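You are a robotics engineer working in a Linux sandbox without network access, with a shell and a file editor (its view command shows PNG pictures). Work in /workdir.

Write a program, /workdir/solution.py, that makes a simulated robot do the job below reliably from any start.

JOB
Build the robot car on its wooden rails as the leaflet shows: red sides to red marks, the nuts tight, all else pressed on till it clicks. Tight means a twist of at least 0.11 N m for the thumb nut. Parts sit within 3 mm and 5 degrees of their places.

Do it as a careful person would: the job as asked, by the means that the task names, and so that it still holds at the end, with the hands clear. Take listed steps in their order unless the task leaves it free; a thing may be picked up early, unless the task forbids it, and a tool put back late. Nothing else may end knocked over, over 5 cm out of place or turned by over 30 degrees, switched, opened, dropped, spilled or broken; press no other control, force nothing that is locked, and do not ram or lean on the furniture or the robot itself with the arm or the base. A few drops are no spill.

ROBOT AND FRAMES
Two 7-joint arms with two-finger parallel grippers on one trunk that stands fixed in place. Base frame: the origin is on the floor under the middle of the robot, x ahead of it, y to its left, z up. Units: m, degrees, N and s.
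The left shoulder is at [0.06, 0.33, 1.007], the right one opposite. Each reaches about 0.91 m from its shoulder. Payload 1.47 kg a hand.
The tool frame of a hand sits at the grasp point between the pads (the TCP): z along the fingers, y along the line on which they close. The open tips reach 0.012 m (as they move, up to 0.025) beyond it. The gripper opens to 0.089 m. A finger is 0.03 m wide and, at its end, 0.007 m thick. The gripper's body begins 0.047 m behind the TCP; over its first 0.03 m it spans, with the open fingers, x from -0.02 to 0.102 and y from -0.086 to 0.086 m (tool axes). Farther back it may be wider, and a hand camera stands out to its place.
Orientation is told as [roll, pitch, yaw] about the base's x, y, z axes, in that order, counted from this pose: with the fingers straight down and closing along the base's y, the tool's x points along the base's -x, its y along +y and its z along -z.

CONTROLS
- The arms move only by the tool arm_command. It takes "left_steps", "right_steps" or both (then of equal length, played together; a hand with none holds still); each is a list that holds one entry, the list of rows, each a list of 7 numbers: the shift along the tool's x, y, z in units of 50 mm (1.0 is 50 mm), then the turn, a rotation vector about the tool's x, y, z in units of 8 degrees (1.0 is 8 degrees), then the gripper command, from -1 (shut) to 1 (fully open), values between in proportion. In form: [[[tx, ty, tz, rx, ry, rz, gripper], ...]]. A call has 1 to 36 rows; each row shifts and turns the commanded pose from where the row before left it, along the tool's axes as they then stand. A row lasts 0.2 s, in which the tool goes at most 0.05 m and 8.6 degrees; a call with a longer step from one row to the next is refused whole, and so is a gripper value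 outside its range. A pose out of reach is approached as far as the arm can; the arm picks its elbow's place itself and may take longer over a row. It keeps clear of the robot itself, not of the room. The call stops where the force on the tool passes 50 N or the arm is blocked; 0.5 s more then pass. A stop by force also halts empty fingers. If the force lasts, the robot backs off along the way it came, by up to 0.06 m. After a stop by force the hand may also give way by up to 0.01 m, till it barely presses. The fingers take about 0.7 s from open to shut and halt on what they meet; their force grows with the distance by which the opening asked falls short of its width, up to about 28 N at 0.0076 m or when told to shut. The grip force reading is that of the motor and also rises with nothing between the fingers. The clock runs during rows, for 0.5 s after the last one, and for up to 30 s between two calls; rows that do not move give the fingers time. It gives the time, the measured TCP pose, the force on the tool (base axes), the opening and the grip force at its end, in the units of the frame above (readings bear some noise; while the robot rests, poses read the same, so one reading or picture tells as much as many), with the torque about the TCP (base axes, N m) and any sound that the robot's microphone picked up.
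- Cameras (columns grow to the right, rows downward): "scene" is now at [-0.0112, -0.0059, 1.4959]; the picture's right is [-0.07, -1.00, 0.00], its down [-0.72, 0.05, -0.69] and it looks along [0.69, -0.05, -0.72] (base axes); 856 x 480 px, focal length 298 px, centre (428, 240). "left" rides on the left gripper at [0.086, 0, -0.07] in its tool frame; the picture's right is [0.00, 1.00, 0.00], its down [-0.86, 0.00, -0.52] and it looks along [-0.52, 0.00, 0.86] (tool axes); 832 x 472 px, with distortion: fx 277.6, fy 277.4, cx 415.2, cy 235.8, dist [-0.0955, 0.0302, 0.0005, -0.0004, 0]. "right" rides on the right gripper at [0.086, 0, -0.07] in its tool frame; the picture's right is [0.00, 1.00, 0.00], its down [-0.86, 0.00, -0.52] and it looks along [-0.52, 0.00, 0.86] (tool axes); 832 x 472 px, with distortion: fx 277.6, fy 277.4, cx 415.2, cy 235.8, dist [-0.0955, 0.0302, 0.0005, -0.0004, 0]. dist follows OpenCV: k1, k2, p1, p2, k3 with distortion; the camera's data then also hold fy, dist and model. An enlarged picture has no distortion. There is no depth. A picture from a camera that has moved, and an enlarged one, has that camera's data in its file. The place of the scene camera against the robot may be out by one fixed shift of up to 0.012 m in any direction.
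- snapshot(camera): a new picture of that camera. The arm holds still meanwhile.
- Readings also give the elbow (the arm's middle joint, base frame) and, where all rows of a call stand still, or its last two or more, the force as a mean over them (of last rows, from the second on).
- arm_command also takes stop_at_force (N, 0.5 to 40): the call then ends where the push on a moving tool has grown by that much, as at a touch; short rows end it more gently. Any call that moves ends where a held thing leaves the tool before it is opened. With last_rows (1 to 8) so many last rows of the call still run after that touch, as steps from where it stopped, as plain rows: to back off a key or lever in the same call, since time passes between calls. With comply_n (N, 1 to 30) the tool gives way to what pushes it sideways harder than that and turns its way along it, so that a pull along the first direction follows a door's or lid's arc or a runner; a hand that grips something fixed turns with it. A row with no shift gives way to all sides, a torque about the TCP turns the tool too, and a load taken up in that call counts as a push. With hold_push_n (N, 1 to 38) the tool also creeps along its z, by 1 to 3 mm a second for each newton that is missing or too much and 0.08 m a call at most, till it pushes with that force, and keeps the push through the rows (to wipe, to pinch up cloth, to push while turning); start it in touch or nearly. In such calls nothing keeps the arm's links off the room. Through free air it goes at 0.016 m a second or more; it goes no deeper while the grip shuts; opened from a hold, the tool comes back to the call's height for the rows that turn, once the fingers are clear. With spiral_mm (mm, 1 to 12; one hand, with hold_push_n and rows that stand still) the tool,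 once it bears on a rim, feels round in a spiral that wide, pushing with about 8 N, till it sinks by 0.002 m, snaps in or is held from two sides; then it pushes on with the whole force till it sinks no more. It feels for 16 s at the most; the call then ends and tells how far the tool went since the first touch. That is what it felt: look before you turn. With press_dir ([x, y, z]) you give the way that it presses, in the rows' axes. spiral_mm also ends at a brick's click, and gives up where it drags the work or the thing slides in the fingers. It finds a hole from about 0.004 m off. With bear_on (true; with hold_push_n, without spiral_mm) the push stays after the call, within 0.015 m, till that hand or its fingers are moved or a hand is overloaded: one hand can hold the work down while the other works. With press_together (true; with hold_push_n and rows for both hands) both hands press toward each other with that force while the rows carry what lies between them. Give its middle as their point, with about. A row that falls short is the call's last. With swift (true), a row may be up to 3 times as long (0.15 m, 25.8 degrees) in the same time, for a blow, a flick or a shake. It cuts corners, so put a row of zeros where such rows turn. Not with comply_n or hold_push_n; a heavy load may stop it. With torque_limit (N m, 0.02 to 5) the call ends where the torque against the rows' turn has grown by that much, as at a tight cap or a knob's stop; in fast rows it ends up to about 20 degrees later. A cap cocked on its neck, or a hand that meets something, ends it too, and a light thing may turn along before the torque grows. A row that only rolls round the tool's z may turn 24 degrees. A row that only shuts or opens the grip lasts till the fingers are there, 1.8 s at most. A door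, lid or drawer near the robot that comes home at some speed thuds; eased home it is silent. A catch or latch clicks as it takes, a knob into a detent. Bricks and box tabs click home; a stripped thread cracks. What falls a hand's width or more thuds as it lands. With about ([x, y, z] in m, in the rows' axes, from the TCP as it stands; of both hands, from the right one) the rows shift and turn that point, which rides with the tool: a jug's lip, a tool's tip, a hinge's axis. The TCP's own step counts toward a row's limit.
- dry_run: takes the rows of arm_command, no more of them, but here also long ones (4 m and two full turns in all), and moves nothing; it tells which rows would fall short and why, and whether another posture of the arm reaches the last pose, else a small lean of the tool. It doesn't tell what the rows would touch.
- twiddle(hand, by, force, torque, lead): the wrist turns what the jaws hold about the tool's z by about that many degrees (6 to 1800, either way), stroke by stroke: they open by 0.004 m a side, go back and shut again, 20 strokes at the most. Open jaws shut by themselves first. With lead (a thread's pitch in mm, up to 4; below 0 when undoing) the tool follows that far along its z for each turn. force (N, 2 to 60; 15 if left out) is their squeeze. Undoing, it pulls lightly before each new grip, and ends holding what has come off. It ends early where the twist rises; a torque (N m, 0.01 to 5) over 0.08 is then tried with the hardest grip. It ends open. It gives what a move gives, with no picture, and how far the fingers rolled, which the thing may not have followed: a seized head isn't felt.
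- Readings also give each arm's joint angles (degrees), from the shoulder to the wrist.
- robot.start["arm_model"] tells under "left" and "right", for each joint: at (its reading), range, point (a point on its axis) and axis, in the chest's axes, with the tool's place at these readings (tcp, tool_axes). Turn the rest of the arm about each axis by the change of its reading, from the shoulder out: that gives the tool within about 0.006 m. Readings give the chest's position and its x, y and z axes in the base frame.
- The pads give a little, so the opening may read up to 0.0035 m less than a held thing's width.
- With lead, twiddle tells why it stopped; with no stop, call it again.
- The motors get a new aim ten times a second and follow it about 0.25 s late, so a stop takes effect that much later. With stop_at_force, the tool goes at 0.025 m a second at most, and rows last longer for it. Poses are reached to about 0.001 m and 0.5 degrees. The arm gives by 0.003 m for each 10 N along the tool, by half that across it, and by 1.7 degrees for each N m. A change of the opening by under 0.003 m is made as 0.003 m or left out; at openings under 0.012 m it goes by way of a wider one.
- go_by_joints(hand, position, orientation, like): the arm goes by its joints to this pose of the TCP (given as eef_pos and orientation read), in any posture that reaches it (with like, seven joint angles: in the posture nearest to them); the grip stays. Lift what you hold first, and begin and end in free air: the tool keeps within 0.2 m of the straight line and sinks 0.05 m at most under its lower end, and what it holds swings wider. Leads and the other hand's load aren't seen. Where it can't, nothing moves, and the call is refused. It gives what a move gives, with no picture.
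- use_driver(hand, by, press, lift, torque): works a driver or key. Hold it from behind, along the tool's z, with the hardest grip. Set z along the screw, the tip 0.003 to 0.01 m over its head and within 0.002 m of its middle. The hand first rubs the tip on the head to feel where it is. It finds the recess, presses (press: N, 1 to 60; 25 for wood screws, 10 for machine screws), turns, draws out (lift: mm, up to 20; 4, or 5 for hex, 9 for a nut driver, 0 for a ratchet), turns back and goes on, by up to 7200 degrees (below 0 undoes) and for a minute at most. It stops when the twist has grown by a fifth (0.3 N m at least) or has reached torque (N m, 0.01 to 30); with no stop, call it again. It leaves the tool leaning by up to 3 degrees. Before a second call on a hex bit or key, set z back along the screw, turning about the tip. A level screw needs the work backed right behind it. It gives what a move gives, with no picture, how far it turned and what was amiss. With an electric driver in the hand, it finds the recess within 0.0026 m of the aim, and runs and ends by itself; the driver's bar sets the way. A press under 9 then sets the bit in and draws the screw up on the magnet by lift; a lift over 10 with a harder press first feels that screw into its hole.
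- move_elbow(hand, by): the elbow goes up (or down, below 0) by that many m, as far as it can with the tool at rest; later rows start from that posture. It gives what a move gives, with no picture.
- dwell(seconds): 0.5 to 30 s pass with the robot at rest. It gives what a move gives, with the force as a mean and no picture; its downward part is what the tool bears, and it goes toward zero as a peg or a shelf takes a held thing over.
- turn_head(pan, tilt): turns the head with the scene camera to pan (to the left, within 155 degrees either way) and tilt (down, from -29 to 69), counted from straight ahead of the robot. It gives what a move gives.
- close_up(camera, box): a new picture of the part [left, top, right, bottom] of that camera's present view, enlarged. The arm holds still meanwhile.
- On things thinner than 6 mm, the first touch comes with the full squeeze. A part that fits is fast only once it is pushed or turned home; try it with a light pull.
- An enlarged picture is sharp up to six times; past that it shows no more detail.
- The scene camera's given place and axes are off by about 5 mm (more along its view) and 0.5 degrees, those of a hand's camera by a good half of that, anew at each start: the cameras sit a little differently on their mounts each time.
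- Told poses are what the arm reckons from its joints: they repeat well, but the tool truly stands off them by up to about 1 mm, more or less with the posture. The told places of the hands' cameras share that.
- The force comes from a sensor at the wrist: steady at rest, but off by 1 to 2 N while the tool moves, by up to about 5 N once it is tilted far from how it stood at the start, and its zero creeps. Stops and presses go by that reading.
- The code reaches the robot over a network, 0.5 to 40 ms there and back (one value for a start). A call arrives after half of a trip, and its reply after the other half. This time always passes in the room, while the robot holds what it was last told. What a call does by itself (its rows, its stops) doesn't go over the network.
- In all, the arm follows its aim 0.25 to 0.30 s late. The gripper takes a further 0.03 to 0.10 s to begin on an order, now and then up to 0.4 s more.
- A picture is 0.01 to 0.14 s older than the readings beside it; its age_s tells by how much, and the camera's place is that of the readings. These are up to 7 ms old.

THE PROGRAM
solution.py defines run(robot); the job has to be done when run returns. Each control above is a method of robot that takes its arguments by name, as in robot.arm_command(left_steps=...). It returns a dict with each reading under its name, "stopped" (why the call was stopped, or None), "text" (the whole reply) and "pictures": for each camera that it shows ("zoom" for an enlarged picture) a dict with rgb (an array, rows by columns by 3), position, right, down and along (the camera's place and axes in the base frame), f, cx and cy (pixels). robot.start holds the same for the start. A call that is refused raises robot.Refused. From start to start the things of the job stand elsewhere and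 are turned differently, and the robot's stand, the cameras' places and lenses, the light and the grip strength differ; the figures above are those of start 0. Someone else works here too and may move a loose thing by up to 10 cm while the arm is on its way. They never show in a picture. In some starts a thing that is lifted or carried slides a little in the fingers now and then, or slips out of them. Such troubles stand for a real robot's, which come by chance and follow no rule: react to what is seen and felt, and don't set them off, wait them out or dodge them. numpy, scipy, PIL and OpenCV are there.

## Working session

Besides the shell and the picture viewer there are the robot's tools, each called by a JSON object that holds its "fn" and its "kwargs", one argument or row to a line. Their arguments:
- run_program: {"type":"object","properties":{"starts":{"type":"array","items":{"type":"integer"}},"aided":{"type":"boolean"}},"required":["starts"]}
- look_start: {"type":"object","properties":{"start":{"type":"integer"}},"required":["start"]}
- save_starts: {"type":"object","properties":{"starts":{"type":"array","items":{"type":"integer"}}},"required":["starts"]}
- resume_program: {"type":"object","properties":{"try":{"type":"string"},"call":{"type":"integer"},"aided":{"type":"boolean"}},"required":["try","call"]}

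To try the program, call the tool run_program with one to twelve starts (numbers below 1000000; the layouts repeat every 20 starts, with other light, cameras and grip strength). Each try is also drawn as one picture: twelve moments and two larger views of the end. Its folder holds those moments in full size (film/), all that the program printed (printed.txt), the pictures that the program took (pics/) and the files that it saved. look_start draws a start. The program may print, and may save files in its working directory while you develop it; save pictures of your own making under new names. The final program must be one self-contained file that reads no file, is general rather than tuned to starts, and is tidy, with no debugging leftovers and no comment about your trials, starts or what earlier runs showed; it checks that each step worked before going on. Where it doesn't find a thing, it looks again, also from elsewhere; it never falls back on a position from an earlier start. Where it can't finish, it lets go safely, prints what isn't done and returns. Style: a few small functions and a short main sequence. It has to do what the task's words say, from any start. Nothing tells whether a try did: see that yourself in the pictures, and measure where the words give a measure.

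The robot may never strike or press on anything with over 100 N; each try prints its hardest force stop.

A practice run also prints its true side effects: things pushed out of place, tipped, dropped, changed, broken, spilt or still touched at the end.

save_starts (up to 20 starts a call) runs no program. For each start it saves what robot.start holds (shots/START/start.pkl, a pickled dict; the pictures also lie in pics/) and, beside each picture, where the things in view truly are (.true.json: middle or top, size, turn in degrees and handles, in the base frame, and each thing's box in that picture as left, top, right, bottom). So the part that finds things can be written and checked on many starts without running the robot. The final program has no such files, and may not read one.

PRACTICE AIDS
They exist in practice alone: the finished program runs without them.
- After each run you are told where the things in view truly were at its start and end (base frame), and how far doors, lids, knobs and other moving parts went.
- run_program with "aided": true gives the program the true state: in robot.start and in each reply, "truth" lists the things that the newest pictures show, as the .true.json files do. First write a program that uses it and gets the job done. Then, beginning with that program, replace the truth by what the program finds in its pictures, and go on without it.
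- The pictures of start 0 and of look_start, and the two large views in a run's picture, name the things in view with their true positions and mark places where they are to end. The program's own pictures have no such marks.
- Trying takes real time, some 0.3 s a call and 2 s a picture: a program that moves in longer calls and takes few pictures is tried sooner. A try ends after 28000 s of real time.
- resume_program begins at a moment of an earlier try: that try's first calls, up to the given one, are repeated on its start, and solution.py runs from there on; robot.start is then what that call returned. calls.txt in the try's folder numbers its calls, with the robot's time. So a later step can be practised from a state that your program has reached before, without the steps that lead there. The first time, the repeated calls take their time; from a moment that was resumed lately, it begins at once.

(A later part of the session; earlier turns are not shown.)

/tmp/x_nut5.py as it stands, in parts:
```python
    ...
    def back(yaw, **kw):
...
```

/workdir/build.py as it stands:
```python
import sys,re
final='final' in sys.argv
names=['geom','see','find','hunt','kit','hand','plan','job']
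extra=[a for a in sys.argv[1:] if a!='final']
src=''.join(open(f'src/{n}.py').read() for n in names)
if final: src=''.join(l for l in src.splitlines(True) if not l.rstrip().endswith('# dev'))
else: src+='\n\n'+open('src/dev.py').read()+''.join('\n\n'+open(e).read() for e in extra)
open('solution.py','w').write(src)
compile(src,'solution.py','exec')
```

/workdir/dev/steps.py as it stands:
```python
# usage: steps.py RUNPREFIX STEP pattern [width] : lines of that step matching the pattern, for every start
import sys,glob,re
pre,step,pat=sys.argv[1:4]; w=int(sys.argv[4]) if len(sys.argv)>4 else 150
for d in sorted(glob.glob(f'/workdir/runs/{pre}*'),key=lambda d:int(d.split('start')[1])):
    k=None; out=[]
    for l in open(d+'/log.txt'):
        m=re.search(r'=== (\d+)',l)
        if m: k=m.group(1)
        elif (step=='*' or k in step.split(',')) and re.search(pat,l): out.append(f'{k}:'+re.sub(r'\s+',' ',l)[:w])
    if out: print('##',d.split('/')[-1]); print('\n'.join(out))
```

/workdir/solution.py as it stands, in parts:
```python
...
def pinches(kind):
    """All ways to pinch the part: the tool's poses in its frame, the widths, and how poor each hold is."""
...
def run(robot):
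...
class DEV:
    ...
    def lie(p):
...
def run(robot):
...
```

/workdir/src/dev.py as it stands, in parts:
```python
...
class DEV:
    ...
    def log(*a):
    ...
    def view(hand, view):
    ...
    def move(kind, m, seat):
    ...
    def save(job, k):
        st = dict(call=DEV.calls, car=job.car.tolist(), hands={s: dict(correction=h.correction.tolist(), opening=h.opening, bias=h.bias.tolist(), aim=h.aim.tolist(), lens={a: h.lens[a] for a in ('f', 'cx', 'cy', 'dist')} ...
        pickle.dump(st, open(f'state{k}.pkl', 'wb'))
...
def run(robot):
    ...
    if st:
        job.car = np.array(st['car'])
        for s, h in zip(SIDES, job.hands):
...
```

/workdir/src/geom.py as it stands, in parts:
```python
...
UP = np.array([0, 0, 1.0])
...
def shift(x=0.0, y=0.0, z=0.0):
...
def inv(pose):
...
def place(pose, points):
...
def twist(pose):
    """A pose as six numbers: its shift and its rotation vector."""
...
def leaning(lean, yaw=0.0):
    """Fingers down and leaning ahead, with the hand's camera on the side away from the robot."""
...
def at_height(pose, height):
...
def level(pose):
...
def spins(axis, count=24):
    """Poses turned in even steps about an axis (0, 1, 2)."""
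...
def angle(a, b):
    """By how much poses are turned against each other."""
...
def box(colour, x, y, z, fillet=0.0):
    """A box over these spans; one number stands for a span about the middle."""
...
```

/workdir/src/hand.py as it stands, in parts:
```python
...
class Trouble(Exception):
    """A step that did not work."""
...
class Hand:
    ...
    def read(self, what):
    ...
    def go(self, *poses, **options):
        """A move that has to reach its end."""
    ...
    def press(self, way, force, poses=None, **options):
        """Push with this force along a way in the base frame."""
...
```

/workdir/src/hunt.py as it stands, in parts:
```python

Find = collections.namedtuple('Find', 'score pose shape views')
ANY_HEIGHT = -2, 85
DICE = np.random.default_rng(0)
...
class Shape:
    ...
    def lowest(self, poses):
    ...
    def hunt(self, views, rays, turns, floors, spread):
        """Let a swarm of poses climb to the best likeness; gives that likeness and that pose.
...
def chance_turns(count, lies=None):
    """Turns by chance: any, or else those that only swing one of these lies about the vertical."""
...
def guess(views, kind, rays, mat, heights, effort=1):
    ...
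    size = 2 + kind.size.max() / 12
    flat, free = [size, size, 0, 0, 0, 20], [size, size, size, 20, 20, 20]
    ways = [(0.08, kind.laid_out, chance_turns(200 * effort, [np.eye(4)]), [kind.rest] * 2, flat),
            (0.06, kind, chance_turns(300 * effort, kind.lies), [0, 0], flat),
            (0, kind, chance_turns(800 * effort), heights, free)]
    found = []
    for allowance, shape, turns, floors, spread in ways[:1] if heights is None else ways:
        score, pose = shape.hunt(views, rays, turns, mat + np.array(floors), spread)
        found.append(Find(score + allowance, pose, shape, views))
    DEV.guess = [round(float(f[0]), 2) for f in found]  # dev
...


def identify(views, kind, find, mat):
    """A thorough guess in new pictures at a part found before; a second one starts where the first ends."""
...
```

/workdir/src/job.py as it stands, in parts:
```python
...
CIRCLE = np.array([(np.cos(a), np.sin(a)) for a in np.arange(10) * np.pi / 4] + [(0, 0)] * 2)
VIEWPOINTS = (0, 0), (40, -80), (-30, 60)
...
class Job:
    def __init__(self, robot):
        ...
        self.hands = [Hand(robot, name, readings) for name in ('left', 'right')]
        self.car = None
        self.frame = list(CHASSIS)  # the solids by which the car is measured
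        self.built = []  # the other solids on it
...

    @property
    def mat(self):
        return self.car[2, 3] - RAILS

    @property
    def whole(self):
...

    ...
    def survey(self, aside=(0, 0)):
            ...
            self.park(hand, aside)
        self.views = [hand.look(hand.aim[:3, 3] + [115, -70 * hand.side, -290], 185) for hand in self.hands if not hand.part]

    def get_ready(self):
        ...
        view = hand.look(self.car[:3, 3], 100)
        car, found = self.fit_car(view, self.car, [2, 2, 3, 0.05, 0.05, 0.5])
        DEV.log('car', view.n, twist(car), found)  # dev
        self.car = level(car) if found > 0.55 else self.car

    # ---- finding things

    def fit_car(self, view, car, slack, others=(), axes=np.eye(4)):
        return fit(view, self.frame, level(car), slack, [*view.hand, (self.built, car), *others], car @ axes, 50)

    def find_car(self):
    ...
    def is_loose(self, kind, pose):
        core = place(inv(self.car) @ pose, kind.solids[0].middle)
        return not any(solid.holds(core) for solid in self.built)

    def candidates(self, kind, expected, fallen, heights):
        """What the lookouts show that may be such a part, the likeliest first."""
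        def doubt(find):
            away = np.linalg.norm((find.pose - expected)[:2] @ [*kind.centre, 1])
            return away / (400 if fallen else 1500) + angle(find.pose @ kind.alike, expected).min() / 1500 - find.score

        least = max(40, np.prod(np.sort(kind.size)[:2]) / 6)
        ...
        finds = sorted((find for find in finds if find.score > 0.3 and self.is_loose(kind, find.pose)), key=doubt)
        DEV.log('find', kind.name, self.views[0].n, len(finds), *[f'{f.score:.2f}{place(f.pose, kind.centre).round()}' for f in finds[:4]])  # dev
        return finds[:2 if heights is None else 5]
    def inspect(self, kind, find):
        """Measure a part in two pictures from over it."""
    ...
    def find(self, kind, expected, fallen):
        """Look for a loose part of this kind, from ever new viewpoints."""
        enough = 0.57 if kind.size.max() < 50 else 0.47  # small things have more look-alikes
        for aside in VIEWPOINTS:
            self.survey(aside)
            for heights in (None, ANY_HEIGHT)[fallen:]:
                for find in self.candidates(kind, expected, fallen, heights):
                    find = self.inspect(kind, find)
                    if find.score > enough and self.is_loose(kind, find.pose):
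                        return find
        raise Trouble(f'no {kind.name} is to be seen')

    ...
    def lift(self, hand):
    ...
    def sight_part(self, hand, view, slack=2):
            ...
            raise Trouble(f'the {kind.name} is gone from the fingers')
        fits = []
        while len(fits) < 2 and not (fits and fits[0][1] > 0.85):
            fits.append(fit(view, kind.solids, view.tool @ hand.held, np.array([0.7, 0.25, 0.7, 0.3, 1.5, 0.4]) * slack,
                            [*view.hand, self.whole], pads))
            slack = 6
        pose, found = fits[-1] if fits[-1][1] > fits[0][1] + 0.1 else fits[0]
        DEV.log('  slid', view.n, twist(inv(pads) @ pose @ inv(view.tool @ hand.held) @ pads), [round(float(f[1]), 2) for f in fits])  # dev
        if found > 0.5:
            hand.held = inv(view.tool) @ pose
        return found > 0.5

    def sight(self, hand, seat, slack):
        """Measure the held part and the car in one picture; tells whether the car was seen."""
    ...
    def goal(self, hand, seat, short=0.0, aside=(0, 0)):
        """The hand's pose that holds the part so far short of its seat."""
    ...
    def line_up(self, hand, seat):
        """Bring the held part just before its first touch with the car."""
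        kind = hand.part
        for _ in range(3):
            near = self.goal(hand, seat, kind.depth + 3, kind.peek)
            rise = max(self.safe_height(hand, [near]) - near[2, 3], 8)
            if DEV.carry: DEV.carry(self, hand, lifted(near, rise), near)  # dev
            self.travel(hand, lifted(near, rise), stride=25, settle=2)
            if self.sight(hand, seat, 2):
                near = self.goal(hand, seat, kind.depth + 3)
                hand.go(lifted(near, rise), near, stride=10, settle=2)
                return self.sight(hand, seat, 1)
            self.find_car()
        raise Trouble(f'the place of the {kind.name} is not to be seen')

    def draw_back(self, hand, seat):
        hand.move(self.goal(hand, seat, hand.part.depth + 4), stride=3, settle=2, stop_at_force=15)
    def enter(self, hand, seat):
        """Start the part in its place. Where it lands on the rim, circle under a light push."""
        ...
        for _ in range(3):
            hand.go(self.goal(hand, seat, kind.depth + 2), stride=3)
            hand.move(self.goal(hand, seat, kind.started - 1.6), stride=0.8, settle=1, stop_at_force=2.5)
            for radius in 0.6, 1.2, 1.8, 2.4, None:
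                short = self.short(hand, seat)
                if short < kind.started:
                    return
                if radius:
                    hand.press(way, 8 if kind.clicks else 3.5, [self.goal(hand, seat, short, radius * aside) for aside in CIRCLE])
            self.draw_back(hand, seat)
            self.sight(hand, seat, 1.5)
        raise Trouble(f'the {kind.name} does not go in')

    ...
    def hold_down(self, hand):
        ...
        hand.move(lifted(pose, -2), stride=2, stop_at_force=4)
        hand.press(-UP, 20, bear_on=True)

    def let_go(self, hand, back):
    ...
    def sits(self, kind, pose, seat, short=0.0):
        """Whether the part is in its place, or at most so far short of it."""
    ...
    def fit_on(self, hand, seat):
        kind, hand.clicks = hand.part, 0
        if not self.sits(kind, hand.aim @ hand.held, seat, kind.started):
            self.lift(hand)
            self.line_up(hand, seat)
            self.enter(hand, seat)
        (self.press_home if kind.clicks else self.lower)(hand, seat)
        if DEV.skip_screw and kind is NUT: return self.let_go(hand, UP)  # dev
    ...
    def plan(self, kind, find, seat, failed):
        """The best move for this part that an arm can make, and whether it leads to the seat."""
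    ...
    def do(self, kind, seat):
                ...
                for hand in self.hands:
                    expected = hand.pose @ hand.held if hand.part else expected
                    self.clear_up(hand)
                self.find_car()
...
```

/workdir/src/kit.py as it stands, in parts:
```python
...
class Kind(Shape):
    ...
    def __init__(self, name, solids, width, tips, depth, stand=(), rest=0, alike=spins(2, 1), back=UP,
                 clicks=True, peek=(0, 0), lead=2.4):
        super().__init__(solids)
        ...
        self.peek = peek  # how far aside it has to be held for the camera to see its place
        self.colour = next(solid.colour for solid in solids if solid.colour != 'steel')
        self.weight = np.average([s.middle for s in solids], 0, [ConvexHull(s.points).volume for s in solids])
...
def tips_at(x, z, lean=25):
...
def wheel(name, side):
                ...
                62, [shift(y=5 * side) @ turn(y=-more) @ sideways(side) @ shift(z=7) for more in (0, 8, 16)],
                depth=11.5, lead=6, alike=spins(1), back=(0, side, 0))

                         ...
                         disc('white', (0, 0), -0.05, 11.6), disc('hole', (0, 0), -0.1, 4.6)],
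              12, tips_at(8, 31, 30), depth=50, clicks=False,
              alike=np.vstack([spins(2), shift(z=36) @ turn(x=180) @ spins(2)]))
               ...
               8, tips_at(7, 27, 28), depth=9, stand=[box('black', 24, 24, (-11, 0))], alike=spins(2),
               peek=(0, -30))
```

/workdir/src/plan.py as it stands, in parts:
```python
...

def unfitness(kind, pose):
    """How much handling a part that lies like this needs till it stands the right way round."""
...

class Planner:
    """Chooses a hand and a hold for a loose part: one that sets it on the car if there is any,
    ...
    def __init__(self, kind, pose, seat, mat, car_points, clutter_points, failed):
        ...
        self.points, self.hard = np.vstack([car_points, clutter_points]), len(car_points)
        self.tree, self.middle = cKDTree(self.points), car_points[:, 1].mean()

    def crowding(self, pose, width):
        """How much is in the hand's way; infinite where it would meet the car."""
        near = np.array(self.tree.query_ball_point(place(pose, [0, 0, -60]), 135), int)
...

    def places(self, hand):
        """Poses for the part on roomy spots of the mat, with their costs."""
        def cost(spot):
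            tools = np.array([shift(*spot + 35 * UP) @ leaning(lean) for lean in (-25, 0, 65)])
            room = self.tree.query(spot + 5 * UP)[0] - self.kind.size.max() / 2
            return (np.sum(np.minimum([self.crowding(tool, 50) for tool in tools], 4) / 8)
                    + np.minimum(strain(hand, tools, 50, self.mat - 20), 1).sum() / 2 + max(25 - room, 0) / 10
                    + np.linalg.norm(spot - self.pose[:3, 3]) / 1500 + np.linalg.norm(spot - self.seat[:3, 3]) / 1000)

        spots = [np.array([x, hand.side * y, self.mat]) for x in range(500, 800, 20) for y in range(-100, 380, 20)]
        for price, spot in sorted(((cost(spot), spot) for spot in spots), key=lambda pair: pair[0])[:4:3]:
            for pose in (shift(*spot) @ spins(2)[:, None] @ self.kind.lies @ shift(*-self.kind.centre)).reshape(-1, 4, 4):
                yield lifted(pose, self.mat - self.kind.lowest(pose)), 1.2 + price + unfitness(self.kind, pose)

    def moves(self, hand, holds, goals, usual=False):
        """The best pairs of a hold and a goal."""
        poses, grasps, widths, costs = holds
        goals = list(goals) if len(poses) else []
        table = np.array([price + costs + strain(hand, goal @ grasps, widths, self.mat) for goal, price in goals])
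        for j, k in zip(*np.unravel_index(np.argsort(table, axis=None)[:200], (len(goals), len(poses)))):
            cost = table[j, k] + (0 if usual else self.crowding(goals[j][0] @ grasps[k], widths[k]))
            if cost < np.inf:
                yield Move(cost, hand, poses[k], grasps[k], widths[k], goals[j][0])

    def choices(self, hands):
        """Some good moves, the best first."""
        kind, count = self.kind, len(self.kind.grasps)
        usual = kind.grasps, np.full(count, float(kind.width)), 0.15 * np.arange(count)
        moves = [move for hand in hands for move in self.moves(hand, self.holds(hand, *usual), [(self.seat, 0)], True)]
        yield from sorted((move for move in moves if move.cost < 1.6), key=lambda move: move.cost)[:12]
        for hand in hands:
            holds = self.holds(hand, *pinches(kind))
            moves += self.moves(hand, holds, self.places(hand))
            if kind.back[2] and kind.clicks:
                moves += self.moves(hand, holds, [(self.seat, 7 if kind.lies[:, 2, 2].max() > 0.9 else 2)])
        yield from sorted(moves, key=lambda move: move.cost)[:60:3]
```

```bash
cd /workdir; for d in runs/030_*; do echo $d $(grep -m2 "\] car " $d/log.txt | tail -1 | cut -c1-100); done; python3 dev/steps.py 030 6 'inspect' 170 | head -30; python3 - <<'E'
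import subprocess; subprocess.run('python3 build.py'.split())
import solution as S
for k in S.LIGHTS,S.ANTENNA,S.STRAP,S.PACK,S.DRIVER,S.SPACER,S.NUT,S.DECK,S.RECEIVER,S.LEFT_WHEEL,S.LEFT_MOTOR:
    print(k.name,[S.DEV.lie(l)[3:5] for l in k.lies],len(S.pinches(k)[0]))
E
ls runs/030_start22 | head -30; cat dev/bench.py | head -50
```

```text
runs/030_start20 [28] car 7 [717.52 -54.83 783.21 0.01 0.02 0.02] 0.88
runs/030_start21 [29] car 7 [717.6 -54.27 781.88 0.03 -0.06 -0.21] 0.88
runs/030_start22 [27] car 7 [716.71 -54.3 783.41 0. 0.06 -0.05] 0.9
runs/030_start23 [27] car 7 [716.86 -54.97 783.63 -0.03 0.03 0.01] 0.89
runs/030_start29 [28] car 7 [716.97 -53.19 784.44 0.05 -0.01 -0.02] 0.89
runs/030_start30 [27] car 7 [717.77 -54.97 782.79 -0.02 -0.1 -0.07] 0.89
runs/030_start33 [29] car 7 [717.06 -55.26 783.32 -0.01 0.04 -0.05] 0.88
runs/030_start34 [28] car 7 [716.85 -54.37 783.24 -0.01 0.05 -0.08] 0.87
## 030_start20
6:[374] inspect 71 [0.78, 0.6, 0.72] [ 587.4 -354.49 764.47] up +z tilt 0 x@-0 0.79 
## 030_start21
6:[308] inspect 54 [0.77, 0.55, 0.72] [ 587.06 -354.2 764.07] up +z tilt 0 x@-0 0.77 
## 030_start22
6:[295] inspect 54 [0.79, 0.59, 0.67] [ 586.36 -354.3 764.01] up +z tilt 0 x@0 0.79 
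## 030_start23
6:[303] inspect 54 [0.79, 0.59, 0.73] [ 586.69 -354.62 765.02] up +z tilt 0 x@-0 0.79 
## 030_start29
6:[300] inspect 54 [0.73, 0.6, 0.7] [ 587.47 -353.43 765.2 ] up +z tilt 0 x@0 0.74 
## 030_start30
6:[300] inspect 54 [0.75, 0.55, 0.7] [ 587.74 -354.8 764.01] up +z tilt 0 x@0 0.75 
## 030_start33
6:[338] inspect 61 [0.75, 0.63, 0.74] [ 586.63 -355.2 771.07] up -z tilt 0 x@-0 0.76 
6:[403] inspect 67 [0.34, 0.62, 0.7] [ 640.64 -262.87 757.21] up +x tilt 9 z@104 0.7 
6:[468] inspect 73 [0.32, 0.67, 0.62] [ 619.53 -206.24 757.12] up +x tilt 0 z@-1 0.7 
6:[535] inspect 81 [0.34, 0.72, 0.69] [ 619.54 -206.42 757.87] up +x tilt 0 z@-0 0.72 
6:[595] inspect 87 [0.3, 0.81, 0.69] [620.12 79.28 757.87] up +x tilt 0 z@0 0.81 
6:[653] inspect 93 [0.29, 0.82, 0.72] [619.69 160.33 757.87] up +x tilt 0 z@0 0.82 
6:[715] inspect 99 [0.29, 0.8, 0.73] [598.65 59.34 757.87] up +x tilt 0 z@-0 0.8 
6:[771] inspect 105 [0.31, 0.8, 0.73] [619.5 160.27 757.87] up +x tilt 0 z@0 0.8 
6:[834] inspect 111 [0.32, 0.74, 0.73] [599.6 60. 757.87] up +x tilt 0 z@-0 0.74 
6:[894] inspect 117 [0.3, 0.76, 0.7] [619.63 120.74 757.87] up +x tilt 0 z@0 0.77 
6:[948] inspect 123 [0.31, 0.72, 0.66] [619.75 120.97 757.72] up +x tilt 0 z@0 0.72 
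6:[994] inspect 129 [0.32, 0.8, 0.74] [619.69 120.67 757.68] up +x tilt 0 z@0 0.8 
6:[1056] inspect 135 [0.3, 0.72, 0.68] [598.93 160.02 757.68] up +x tilt 0 z@0 0.72 
6:[1114] inspect 141 [0.31, 0.71, 0.73] [600.78 60.02 756.09] up +x tilt 1 z@-0 0.73 
6:[1174] inspect 147 [0.3, 0.66, 0.67] [619.65 120.29 756.74] up +x tilt 8 z@0 0.67 
6:[1238] inspect 153 [0.34, 0.75, 0.67] [ 620.42 -200.34 757.68] up +x tilt 0 z@-0 0.75 
## 030_start34
headlight bar ['-z', '-x', '+x'] 70590
antenna ['+y', '-y', '-x', '+x'] 40924
strap ['+z', '-z', '+y', '-y', '-x', '+x'] 45338
power pack ['+z', '-z', '+y', '-y', '-x', '+x'] 97636
motor driver ['+z', '-z', '+y', '-y'] 33604
spacer ['+z', '-z', '+y', '-y', '-x', '+x'] 35828
thumb nut ['+z', '-z', '+y', '-y', '-x', '+x'] 15486
upper deck ['+z', '-z'] 32766
receiver ['+z', '-z', '+y', '-y', '-x', '+x'] 75754
left wheel ['+z', '-z', '+y', '-y', '-x', '+x'] 74436
left motor ['+z', '-z', '+y', '-x', '+x'] 76600
calls.txt
film
film.png
log.txt
pics
printed.txt
solution.py
state0.pkl
state1.pkl
state10.pkl
state11.pkl
state12.pkl
state13.pkl
state14.pkl
state15.pkl
state16.pkl
state17.pkl
state18.pkl
state19.pkl
state2.pkl
state3.pkl
state4.pkl
state5.pkl
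state6.pkl
state7.pkl
state8.pkl
state9.pkl
v001.jpg
v001.pkl
v002.jpg
import sys,os; os.environ['OMP_NUM_THREADS']=os.environ['OPENBLAS_NUM_THREADS']='1'; sys.path.insert(0,'/workdir/dev')
from cases import *
from multiprocessing import Pool
cv2.setNumThreads(1)
def err(kind,p,ref):
    pts=kind.hull[::max(1,len(kind.hull)//40)]
    al=kind.alike
    if len(al)>=24:
        ax=1 if kind.back[2]==0 else 2; fine=np.array([turn(*np.eye(3)[ax]*a) for a in range(0,15,3)]); al=(al[:,None]@fine).reshape(-1,4,4)
    return min(np.linalg.norm(place(p@a,pts)-place(ref,pts),axis=1).max() for a in al)
def one(name):
    c=C[name]; kind=STEPS[c['k']][0]; views=views_of(c); t=time.time(); ref=c['ref']
    centre=place(ref,kind.centre); eye=np.array([680,-55+230*np.sign(centre[1]+55),1120.]); rng=np.random.default_rng()
    mid=centre+rng.normal(0,2,3)+unit(centre-eye)*rng.normal(0,10)
    import types; sc,p,sh,_=identify(views,kind,Find(0,shift(*mid-kind.centre),kind,[types.SimpleNamespace(pose=shift(*eye))]),c['mat']); DEV.guess1=''
    e=err(kind,p,ref)
    return f"{'BAD' if e>3 else '   '} {name:13s} {kind.name:13s} {sc:.2f} err {e:.1f} {DEV.guess1} {DEV.guess} {DEV.lie(p)} | {DEV.lie(ref)} t {time.time()-t:.0f}",e,sc
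C=loadcases()
if __name__=='__main__':
    names=[n for n in C if not sys.argv[1:] or any(re.search(a,n+' '+STEPS[C[n]['k']][0].name) for a in sys.argv[1:])]
    names.sort(key=lambda n:C[n]['k'])
    with Pool(2) as P_: R=P_.map(one,names,chunksize=6)
    for l,e,sc in R:
        if e>2 or sc<.68 or len(R)<10: print(l)
    print(len(R),'bad',sum(e>3 for _,e,_ in R))
```

```bash
cd /workdir; grep -m1 "find left motor" runs/030_start22/log.txt; python3 dev/vp.py /tmp/a.png 2 0.9 030_start22 8 9
```

```text
[31] find left motor 8 4 0.79[605.  85. 762.] 0.71[606.  87. 762.] 0.60[ 605. -186.  762.] 0.57[ 606. -184.  762.]
```

View /tmp/a.png

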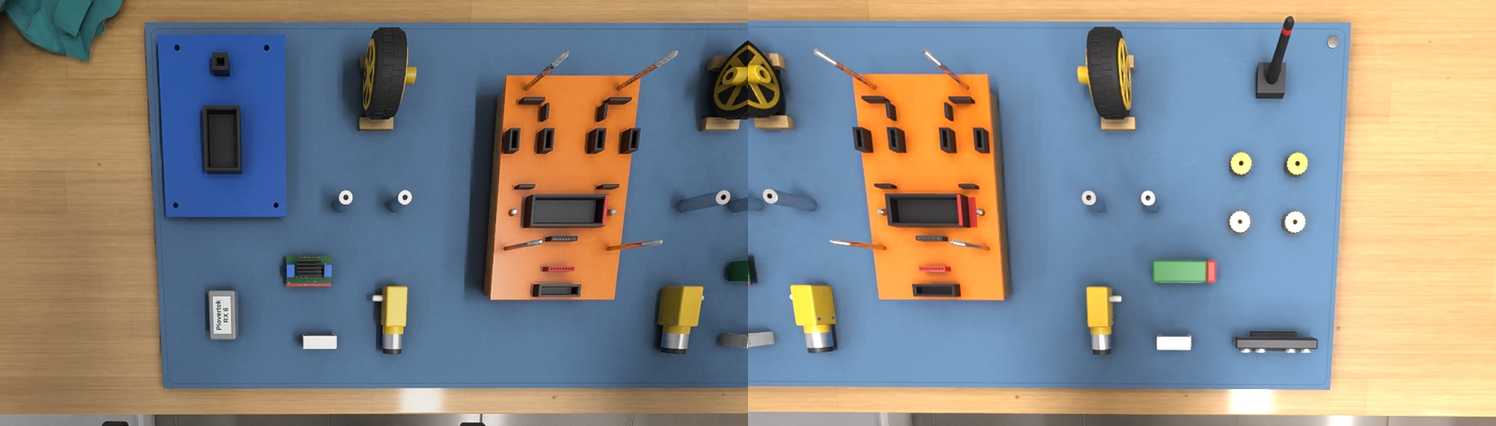

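```bash
cd /workdir; python3 - <<'E'
import glob,re,collections
D=collections.defaultdict(list)
for d in sorted(glob.glob('runs/030*')+glob.glob('runs/029*')):
    name=None
    for l in open(d+'/log.txt'):
        m=re.search(r'\] find ([a-z ]+) \d',l)
        if m: name=m.group(1)
        m=re.search(r'inspect \d+ \[([^\]]*)\].* ([\d.]+)\s*$',l)
        if m:
            g=[float(x) for x in m.group(1).split(',')]; k=g.index(max(g))
            D[name].append((round(float(m.group(2))-[.08,.06,0][k],2),'LFX'[k]))
for n,v in D.items(): 
    v.sort(); print(n,len(v),' '.join(f'{a}{b}' for a,b in v[:16]),'... max',v[-1][0])
E
```

```text
left motor 8 0.59L 0.68L 0.71X 0.73L 0.73L 0.73X 0.74X 0.76X ... max 0.76
right motor 9 0.62L 0.63L 0.71L 0.71X 0.72L 0.72L 0.72X 0.72X 0.74L ... max 0.74
strap 16 0.67L 0.68L 0.69L 0.7L 0.71L 0.71L 0.71L 0.73L 0.73L 0.74X 0.75L 0.75X 0.76X 0.77L 0.78L 0.81L ... max 0.81
power pack 9 0.67L 0.68L 0.71L 0.71L 0.72L 0.74L 0.74L 0.74L 0.75L ... max 0.75
motor driver 10 0.61L 0.68L 0.69L 0.71L 0.73L 0.77X 0.79L 0.79X 0.8L 0.81L ... max 0.81
headlight bar 23 0.64F 0.66F 0.66F 0.66F 0.66L 0.67L 0.67X 0.68F 0.68L 0.68L 0.69F 0.69L 0.7X 0.71F 0.71L 0.71L ... max 0.76
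spacer 40 0.22F 0.29X 0.48F 0.5F 0.5F 0.51F 0.51F 0.55L 0.56F 0.56L 0.58L 0.59L 0.59L 0.59L 0.61L 0.62L ... max 0.76
upper deck 7 0.64L 0.68L 0.69L 0.71L 0.72X 0.74L 0.76L ... max 0.76
thumb nut 29 0.64L 0.65L 0.65L 0.68L 0.68L 0.68L 0.69L 0.69L 0.7X 0.7X 0.71L 0.71L 0.71L 0.71L 0.71L 0.72L ... max 0.74
receiver 7 0.86L 0.87L 0.89L 0.9X 0.91X 0.92L 0.93L ... max 0.93
antenna 232 0.04L 0.05L 0.05L 0.06F 0.06L 0.06L 0.06L 0.06L 0.06L 0.06L 0.07L 0.07L 0.07L 0.07L 0.07L 0.07L ... max 0.69
left wheel 2 0.49L 0.56X ... max 0.56
right wheel 2 0.47L 0.49L ... max 0.49
```

```bash
cd /workdir; python3 dev/steps.py 030 17 'inspect' 110 | awk '$NF>0.42 || /##/' | head -50;  python3 dev/steps.py 030_start2[01] 7,8,9,10 'inspect|TROUBLE' 110 | head -50
```

```text
## 030_start20
17:[1193] inspect 198 [0.7, 0.11, 0.61] [ 819.31 -344.37 794.82] up +z tilt 0 x@0 0.7 
## 030_start21
17:[927] inspect 152 [0.7, 0.11, 0.61] [ 819.47 -344.14 794.5 ] up +z tilt 0 x@-0 0.7 
17:[1099] inspect 180 [0.65, 0.11, 0.59] [ 819.27 -344.5 794.88] up +z tilt 0 x@-0 0.65 
17:[1280] inspect 210 [0.71, 0.11, 0.61] [ 819.47 -344.29 794.98] up +z tilt 0 x@-179 0.71 
## 030_start22
17:[770] inspect 136 [0.72, 0.11, 0.57] [ 818.64 -344.3 794.4 ] up +z tilt 0 x@-0 0.72 
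17:[872] inspect 152 [0.73, 0.11, 0.56] [ 818.27 -344.06 795.53] up +z tilt 0 x@1 0.73 
17:[1030] inspect 176 [0.68, 0.11, 0.63] [ 818.52 -343.91 795.39] up +z tilt 0 x@179 0.68 
## 030_start23
17:[809] inspect 137 [0.73, 0.11, 0.62] [ 818.93 -344.3 795.55] up +z tilt 0 x@-180 0.73 
## 030_start29
17:[843] inspect 143 [0.71, 0.11, 0.58] [ 819.78 -343.07 795.52] up +z tilt 0 x@0 0.71 
17:[1019] inspect 169 [0.64, 0.11, 0.57] [ 819.56 -343.14 796.91] up +z tilt 0 x@1 0.64 
17:[1206] inspect 199 [0.64, 0.11, 0.61] [ 819.86 -343.79 797.17] up +z tilt 0 x@-180 0.64 
17:[1380] inspect 227 [0.64, 0.11, 0.6] [ 819.48 -343.27 797.29] up +z tilt 0 x@180 0.64 
17:[1535] inspect 251 [0.65, 0.11, 0.59] [ 819.6 -343.49 797.18] up +z tilt 0 x@-180 0.65 
17:[1696] inspect 277 [0.68, 0.11, 0.57] [ 819.87 -343.58 797.3 ] up +z tilt 0 x@-179 0.68 
## 030_start30
17:[777] inspect 136 [0.71, 0.11, 0.55] [ 820.41 -344.9 794.34] up +z tilt 0 x@90 0.71 
17:[942] inspect 162 [0.7, 0.11, 0.63] [ 820.35 -344.45 795. ] up +z tilt 0 x@-180 0.7 
17:[1106] inspect 188 [0.7, 0.11, 0.6] [ 820.14 -345.24 795.15] up +z tilt 0 x@0 0.71 
17:[1275] inspect 216 [0.73, 0.11, 0.59] [ 820.32 -344.97 795.04] up +z tilt 0 x@0 0.73 
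17:[1431] inspect 240 [0.65, 0.11, 0.61] [ 819.99 -344.59 794.97] up +z tilt 0 x@91 0.66 
17:[1598] inspect 266 [0.71, 0.11, 0.62] [ 820.31 -344.81 794.86] up +z tilt 0 x@180 0.72 
17:[1752] inspect 290 [0.77, 0.11, 0.62] [ 820.47 -344.66 794.94] up +z tilt 0 x@-180 0.77 
17:[1928] inspect 318 [0.7, 0.11, 0.64] [ 820.56 -344.3 794.78] up +z tilt 0 x@180 0.7 
## 030_start34
17:[819] inspect 143 [0.67, 0.11, 0.57] [ 818.54 -344.41 795.7 ] up +z tilt 0 x@179 0.67 
17:[994] inspect 169 [0.76, 0.1, 0.57] [ 818.36 -344.89 794.74] up +z tilt 0 x@-180 0.76 
17:[1135] inspect 191 [0.72, 0.11, 0.57] [ 818.3 -344.46 794.78] up +z tilt 0 x@179 0.72 
17:[1304] inspect 217 [0.75, 0.1, 0.56] [ 818.28 -344.56 794.71] up +z tilt 0 x@-0 0.75 
17:[1412] inspect 235 [0.7, 0.11, 0.57] [ 818.27 -344.89 794.4 ] up +z tilt 0 x@-179 0.7 
17:[1589] inspect 263 [0.72, 0.1, 0.57] [ 818.31 -345.12 794.43] up +z tilt 0 x@-0 0.73 
## 030_start20
7:[420] inspect 78 [0.74, 0.72, 0.64] [713.95 130.46 768.25] up +z tilt 0 x@-16 0.74 
8:[464] inspect 86 [0.71, 0.7, 0.64] [ 713.7 -239.42 769.49] up +z tilt 0 x@109 0.71 
9:[506] inspect 94 [0.74, 0.72, 0.64] [713.98 80.41 769.44] up +z tilt 0 x@-22 0.74 
10:[546] inspect 102 [0.61, 0.61, 0.65] [ 715.03 -186.84 767.84] up -z tilt 9 x@38 0.65 
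10:[613] TROUBLE spacer the spacer does not go in 
10:[646] inspect 115 [0.18, 0.61, 0.65] [ 698.81 -171.32 754.8 ] up +x tilt 28 z@-38 0.65 
10:[698] inspect 121 [0.19, 0.56, 0.56] [ 599.95 -159.62 756.67] up +x tilt 0 z@-0 0.56 
10:[708] inspect 123 [0.17, 0.57, 0.54] [ 599.71 -158.25 756.67] up +x tilt 0 z@180 0.57 
10:[761] inspect 129 [0.18, 0.54, 0.53] [ 621.68 -199.36 756.67] up +x tilt 0 z@-179 0.54 
10:[770] inspect 131 [0.17, 0.55, 0.52] [ 621.51 -197.78 756.67] up -x tilt 0 z@0 0.56 
10:[780] inspect 133 [0.15, 0.56, 0.54] [ 592.72 -357.63 756.67] up +y tilt 0 z@-90 0.57 
10:[789] inspect 135 [0.17, 0.26, 0.29] [518.23 -48.09 845.65] up +x tilt 43 z@90 0.29 
10:[800] inspect 137 [0.13, 0.28, 0.22] [ 538.76 -335.47 756.67] up -y tilt 0 z@-90 0.28 
10:[825] inspect 141 [0.18, 0.62, 0.56] [ 621.69 -200.66 756.67] up +x tilt 0 z@-180 0.62 
10:[880] inspect 147 [0.72, 0.71, 0.64] [ 600.35 -179.02 768.74] up +z tilt 0 x@110 0.72 
## 030_start21
7:[355] inspect 61 [0.66, 0.66, 0.64] [714.71 130.41 767.22] up +z tilt 0 x@-14 0.66 
8:[397] inspect 69 [0.58, 0.57, 0.64] [ 715.81 -239.51 767.45] up -z tilt 6 x@-52 0.64 
8:[428] TROUBLE spacer the spacer does not sit in its place 
8:[453] inspect 79 [0.23, 0.37, 0.76] [780.68 -98.09 810.14] up -y tilt 8 z@-167 0.76 
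8:[521] inspect 85 [0.71, 0.7, 0.62] [ 601.4 -160.62 768.51] up +z tilt 0 x@-88 0.71 
9:[564] inspect 93 [0.67, 0.64, 0.66] [714.75 80.37 769.88] up +z tilt 0 x@-15 0.67 
10:[607] inspect 101 [0.71, 0.69, 0.66] [ 714.2 -189.11 768.88] up +z tilt 0 x@-64 0.71 
```

```bash
cd /workdir; cp -r src dev/src_030; python3 - <<'E'
import re
def sub(path, old, new, count=1):
    s=open(path).read()
    assert s.count(old)>=1, (path, old)
    assert count!=1 or s.count(old)==1, (path, old, s.count(old))
    open(path,'w').write(s.replace(old,new))
# ---- hunt
sub('src/hunt.py', "Find = collections.namedtuple('Find', 'score pose shape views')", "Find = collections.namedtuple('Find', 'score likeness pose shape views')")
sub('src/hunt.py', '''    flat, free = [size, size, 0, 0, 0, 20], [size, size, size, 20, 20, 20]
    ways = [(0.08, kind.laid_out, chance_turns(200 * effort, [np.eye(4)]), [kind.rest] * 2, flat),
            (0.06, kind, chance_turns(300 * effort, kind.lies), [0, 0], flat),
''', '''    flat, free, play = [size, size, 1, 0, 0, 20], [size, size, size, 20, 20, 20], np.array([-1.5, 1.5])
    ways = [(0.08 if kind.laid_out is kind else 0.14, kind.laid_out, chance_turns(200 * effort, [np.eye(4)]), kind.rest + play, flat),
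            (0.06, kind, chance_turns(300 * effort, kind.lies), play, flat),
''')
sub('src/hunt.py', '''        score, pose = shape.hunt(views, rays, turns, mat + np.array(floors), spread)
        found.append(Find(score + allowance, pose, shape, views))''', '''        likeness, pose = shape.hunt(views, rays, turns, mat + np.array(floors), spread)
        found.append(Find(likeness + allowance, likeness, pose, shape, views))''')
# ---- kit
sub('src/kit.py', "clicks=True, peek=(0, 0), lead=2.4):", "clicks=True, peek=(0, 0), lead=2.4, par=0.7):")
sub('src/kit.py', "        self.colour = next(", "        self.par = par  # the likeness that pictures of it usually reach\n        self.colour = next(")
sub('src/kit.py', "depth=11.5, lead=6, alike=spins(1), back=(0, side, 0))", "depth=11.5, lead=6, alike=spins(1), back=(0, side, 0), par=0.5)")
sub('src/kit.py', "12, tips_at(8, 31, 30), depth=50, clicks=False,", "12, tips_at(8, 31, 30), depth=50, lead=6, clicks=False, par=0.6,")
sub('src/kit.py', "peek=(0, -30))", "peek=(0, -30), par=0.6)")
sub('src/kit.py', "\n\nLIES = ", "UNDERNEATH = box('mat', 182, 110, (-RAILS, 0))\n\nLIES = ")
# ---- job
sub('src/job.py', "        self.car = None\n", "        self.car, self.mat = None, None  # the chassis' pose and the mat's height\n")
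sub('src/job.py', '''    @property
    def mat(self):
        return self.car[2, 3] - RAILS

''', '')
sub('src/job.py', "hand.aim[:3, 3] + [115, -70 * hand.side, -290], 185)", "hand.aim[:3, 3] + [122, -60 * hand.side, -290], 200)")
sub('src/job.py', '''        car, found = self.fit_car(view, self.car, [2, 2, 3, 0.05, 0.05, 0.5])
        DEV.log('car', view.n, twist(car), found)  # dev
        self.car = level(car) if found > 0.55 else self.car
''', '''        car, found = self.fit_car(view, self.car, [2, 2, 3, 0.05, 0.05, 0.5])
        DEV.log('car', view.n, twist(car), found)  # dev
        if found > 0.55:
            self.car, self.mat = level(car), car[2, 3] - RAILS
''')
sub('src/job.py', '''        return fit(view, self.frame, level(car), slack, [*view.hand, (self.built, car), *others], car @ axes, 50)
''', '''        car = level(car if self.mat is None else at_height(car, self.mat + RAILS))
        return fit(view, self.frame, car, slack, [*view.hand, (self.built, car), *others], car @ axes, 50)
''')
sub('src/job.py', '''                    self.car = level(car)
                    return
''', '''                    self.car, self.mat = level(car), car[2, 3] - RAILS if first else self.mat
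                    return
''')
sub('src/job.py', "return not any(solid.holds(core) for solid in self.built)", "return not any(solid.holds(core) for solid in [UNDERNEATH, *self.built])")
sub('src/job.py', '''            return away / (400 if fallen else 1500) + angle(find.pose @ kind.alike, expected).min() / 1500 - find.score
''', '''            turned = angle(find.pose @ kind.alike, expected).min()
            return min(away / (400 if fallen else 1500), 0.3) + turned / 1500 - find.score
''')
sub('src/job.py', '''        DEV.log('find', kind.name''', '''        middles = np.array([place(find.pose, kind.centre)[:2] for find in finds])
        finds = [find for k, find in enumerate(finds) if (np.linalg.norm(middles[:k] - middles[k], axis=1) > 12).all()]
        DEV.log('find', kind.name''')
sub('src/job.py', '''        """Look for a loose part of this kind, from ever new viewpoints."""
        enough = 0.57 if kind.size.max() < 50 else 0.47  # small things have more look-alikes
        for aside in VIEWPOINTS:
            self.survey(aside)
            for heights in (None, ANY_HEIGHT)[fallen:]:
                for find in self.candidates(kind, expected, fallen, heights):
                    find = self.inspect(kind, find)
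                    if find.score > enough and self.is_loose(kind, find.pose):
                        return find
''', '''        """Look for a loose part of this kind, from ever new viewpoints and asking ever less."""
        for aside, share in zip(VIEWPOINTS, (0.78, 0.71, 0.64)):
            self.survey(aside)
            for heights in (None, ANY_HEIGHT)[fallen:]:
                for find in self.candidates(kind, expected, fallen, heights):
                    with contextlib.suppress(Trouble):
                        find = self.inspect(kind, find)
                        if find.likeness > share * kind.par and self.is_loose(kind, find.pose):
                            return find
''')
sub('src/job.py', '''        fits = []
        while len(fits) < 2 and not (fits and fits[0][1] > 0.85):
            fits.append(fit(view, kind.solids, view.tool @ hand.held, np.array([0.7, 0.25, 0.7, 0.3, 1.5, 0.4]) * slack,
                            [*view.hand, self.whole], pads))
            slack = 6
        pose, found = fits[-1] if fits[-1][1] > fits[0][1] + 0.1 else fits[0]
        DEV.log('  slid', view.n, twist(inv(pads) @ pose @ inv(view.tool @ hand.held) @ pads), [round(float(f[1]), 2) for f in fits])  # dev
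        if found > 0.5:
            hand.held = inv(view.tool) @ pose
        return found > 0.5
''', '''        pose, found = None, -1
        for slack in np.array([0.7, 0.25, 0.7, 0.3, 1.5, 0.4]) * slack, (4, 1, 4, 1, 9, 1.5), (4, 1.5, 4, 5, 9, 5):
            if found < 0.82:
                again = fit(view, kind.solids, view.tool @ hand.held, slack, [*view.hand, self.whole], pads)
                DEV.log('  slid', view.n, twist(inv(pads) @ again[0] @ inv(view.tool @ hand.held) @ pads), again[1])  # dev
                pose, found = again if again[1] > found + 0.08 else (pose, found)
        if found > 0.62:
            hand.held = inv(view.tool) @ pose
        return found > 0.62
''')
sub('src/job.py', "                return self.sight(hand, seat, 1)\n", "                return any(kind.peek) or self.sight(hand, seat, 1)\n")
sub('src/job.py', '''        for _ in range(3):
            hand.go(self.goal(hand, seat, kind.depth + 2), stride=3)
            hand.move(self.goal(hand, seat, kind.started - 1.6), stride=0.8, settle=1, stop_at_force=2.5)
            for radius in 0.6, 1.2, 1.8, 2.4, None:
                short = self.short(hand, seat)
                if short < kind.started:
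                    return
                if radius:
                    hand.press(way, 8 if kind.clicks else 3.5, [self.goal(hand, seat, short, radius * aside) for aside in CIRCLE])
            self.draw_back(hand, seat)
            self.sight(hand, seat, 1.5)
        raise Trouble(f'the {kind.name} does not go in')
''', '''        hand.go(self.goal(hand, seat, kind.depth + 2), stride=3)
        hand.move(self.goal(hand, seat, kind.started - 1.6), stride=0.8, settle=1, stop_at_force=2.5)
        for radius in 0.6, 1.2, 1.8, 2.4, None:
            short = self.short(hand, seat)
            if short < kind.started:
                return True
            if radius:
                hand.press(way, 8 if kind.clicks else 3.5, [self.goal(hand, seat, short, radius * aside) for aside in CIRCLE])
        self.draw_back(hand, seat)
        return False
''')
sub('src/job.py', '''        if not self.sits(kind, hand.aim @ hand.held, seat, kind.started):
            self.lift(hand)
            self.line_up(hand, seat)
            self.enter(hand, seat)
''', '''        entered = self.sits(kind, hand.aim @ hand.held, seat, kind.started)
        for _ in range(3):
            if not entered:
                self.lift(hand)
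                self.line_up(hand, seat)
                entered = self.enter(hand, seat)
        if not entered:
            raise Trouble(f'the {kind.name} does not go in')
''')
sub('src/job.py', "        hand.press(-UP, 20, bear_on=True)\n", "        for force in 6, 12, 18:\n            hand.press(-UP, force, bear_on=True)\n")
sub('src/job.py', "                    expected = hand.pose @ hand.held if hand.part else expected\n", "                    if hand.part:\n                        expected = hand.source if hand.holding else hand.pose @ hand.held\n")
# ---- plan
s=open('src/plan.py').read()
a=s.index('def unfitness'); b=s.index('class Planner')
s=s[:a]+s[b:]
a=s.index('    def places(self, hand):')
s=s[:a]+'''    def places(self, hand):
        """Poses for the part on roomy spots of the mat, and what it costs to put it there."""
        def cost(spot):
            tools = np.array([shift(*spot + 35 * UP) @ leaning(lean) for lean in (-25, 0, 65)])
            room = self.tree.query(spot + 5 * UP)[0] - self.kind.size.max() / 2
            return (np.sum(np.minimum([self.crowding(tool, 50) for tool in tools], 4) / 8)
                    + np.minimum(strain(hand, tools, 50, self.mat - 20), 1).sum() / 2 + max(25 - room, 0) / 10
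                    + np.linalg.norm(spot - self.pose[:3, 3]) / 1500 + np.linalg.norm(spot - self.seat[:3, 3]) / 1000)

        spots = [np.array([x, self.middle + hand.side * y, self.mat]) for x in range(500, 800, 20) for y in range(0, 380, 20)]
        spots = sorted(spots, key=cost)[:4:3]
        turns = (spins(2, 12)[:, None] @ self.kind.lies @ shift(*-self.kind.centre)).reshape(-1, 4, 4)
        poses = [shift(*spot - UP * self.kind.lowest(pose)) @ pose for spot in spots for pose in turns]
        return poses, 1.2 + np.repeat([cost(spot) for spot in spots], len(turns))

    def prospects(self, hand):
        """The places, each with the cost of the whole way to the seat, if need be by way of further places."""
        kind, (places, prices) = self.kind, self.places(hand)
        usual, picks = (kind.alike[:, None] @ kind.grasps).reshape(-1, 4, 4), DICE.choice(len(pinches(kind)[0]), 6000)
        grasps, widths, costs = (np.concatenate([first, others[picks]]) for first, others
                                 in zip((usual, [kind.width] * len(usual), [0] * len(usual)), pinches(kind)))
        ends = strain(hand, self.seat @ grasps, widths, self.mat)
        ends[len(usual):] += self.unusual
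        for k in np.flatnonzero(ends[len(usual):] < np.inf) + len(usual):
            ends[k] += self.crowding(self.seat @ grasps[k], widths[k])
        table = np.array([strain(hand, pose @ grasps, widths, self.mat) for pose in places])
        totals = np.full(len(places), np.inf)
        for _ in range(4):
            onward = costs + np.minimum(ends, (table + totals[:, None]).min(axis=0))
            totals = prices + (table + onward).min(axis=1)
        return zip(places, np.minimum(totals, 12))

    def moves(self, hand, holds, goals, usual=False):
        """The best pairs of a hold and a goal."""
        poses, grasps, widths, costs = holds
        goals = list(goals) if len(poses) else []
        table = np.array([price + costs + strain(hand, goal @ grasps, widths, self.mat) for goal, price in goals])
        for j, k in zip(*np.unravel_index(np.argsort(table, axis=None)[:500], (len(goals), len(poses)))):
            cost = table[j, k] + (0 if usual else self.crowding(goals[j][0] @ grasps[k], widths[k]))
            if cost < np.inf:
                yield Move(cost, hand, poses[k], grasps[k], widths[k], goals[j][0])

    def choices(self, hands):
        """Some good moves, the best first."""
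        kind, count = self.kind, len(self.kind.grasps)
        usual = kind.grasps, np.full(count, float(kind.width)), 0.15 * np.arange(count)
        moves = [move for hand in hands for move in self.moves(hand, self.holds(hand, *usual), [(self.seat, 0)], True)]
        yield from sorted((move for move in moves if move.cost < 1.6), key=lambda move: move.cost)[:12]
        for hand in hands:
            holds = self.holds(hand, *pinches(kind))
            if len(holds[0]):
                moves += self.moves(hand, holds, [*self.prospects(hand), (self.seat, self.unusual)])
        yield from sorted(moves, key=lambda move: move.cost)[:60:3]
'''
s=s.replace('''        self.tree, self.middle = cKDTree(self.points), car_points[:, 1].mean()
''','''        self.tree, self.middle = cKDTree(self.points), car_points[:, 1].mean()
        stands = kind.lies[:, 2, 2].max() > 0.9
        self.unusual = (7 if stands else 2) if kind.back[2] and kind.clicks else np.inf  # to set it in with any pinch
''')
s=s.replace("        goals = list(goals) if len(poses) else []\n","")
open('src/plan.py','w').write(s)
sub('src/dev.py', "job.car = np.array(st['car'])", "job.car = np.array(st['car']); job.mat = st.get('mat', job.car[2, 3] - RAILS)")
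sub('src/dev.py', "st = dict(call=DEV.calls, car=job.car.tolist(),", "st = dict(call=DEV.calls, car=job.car.tolist(), mat=float(job.mat),")
sub('dev/bench.py', "sc,p,sh,_=identify(views,kind,Find(0,", "_,sc,p,sh,_=identify(views,kind,Find(0,0,")
E
python3 build.py; cat dev/t_plan.py | head -60; cat dev/loadv.py
```

```text
import sys; sys.path.insert(0,'/workdir/dev')
from t_hunt import *
class H:
    def __init__(s,side): s.side=side; s.name='left' if side>0 else 'right'; s.shoulder=np.array([60,330*side,1007])
    def reaches(s,p): return True
    def way(s,*a): return []
hands=[H(1),H(-1)]
DEV.log=staticmethod(lambda *a: print('   ',*[np.round(x,2) if isinstance(x,float) else x for x in a]))
if __name__=='__main__':
  for f in sorted(glob.glob('/workdir/runs/025*/drop*.pkl')):
    r=pickle.load(open(f,'rb')); d=f.rsplit('/',1)[0]; kind,seat=STEPS[r['k']]
    name=d.split('start')[1]+':'+str(r['k'])
    if len(r['close'])<2 or r['k']>15 or (sys.argv[1:] and name not in sys.argv[1:]): continue
    views=[load(f'{d}/v{n:03d}.pkl',S) for n in r['after']+r['close']]; car=level(r['car']); mat=car[2,3]-33; t=time.time()
    rays=np.array([(views[0].pose[:3,3],r['centre']+m) for m in DICE.normal(0,4,(200,3))])
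    sc,pose,shape=guess(views[2:],kind,rays,mat,True,3)
    solids=CHASSIS+[s.moved(st) for k,st in STEPS[:r['first']] for s in k.body]; t1=time.time()
    pts=clutter(views,[(solids,car),(shape.solids,pose)],car)
    print(name,kind.name,DEV.guess,DEV.lie(pose),place(pose,kind.centre).round(),len(pts))
    try: Planner(kind,pose,car@seat,mat,place(car,shell(solids)),pts,[]).best(hands)
    except Trouble as e: print('   ',e)
    print(f'    t {t1-t:.1f} {time.time()-t1:.1f}')
import pickle, cv2, numpy as np, sys
sys.path.insert(0,'/workdir')
def load(path, S):
    d=pickle.load(open(path,'rb'))
    t=d['told']
    pic=dict(rgb=cv2.imdecode(d['jpg'],1),f=d['f'],cx=d['centre'][0]+.5,cy=d['centre'][1]+.5,position=t[:3,3]/1000,right=t[:3,0],down=t[:3,1],along=t[:3,2])
    v=S.View(pic,np.linalg.inv(t)@d['pose'])
    v.tool=v.told@np.linalg.inv(S.MOUNT); v.gap=d['gap']; v.side=d['hand']; v.marks=v.rgb.copy(); v.hand=[(S.fingers(v.gap)+S.linkage(v.gap),v.tool)]
    return v
```

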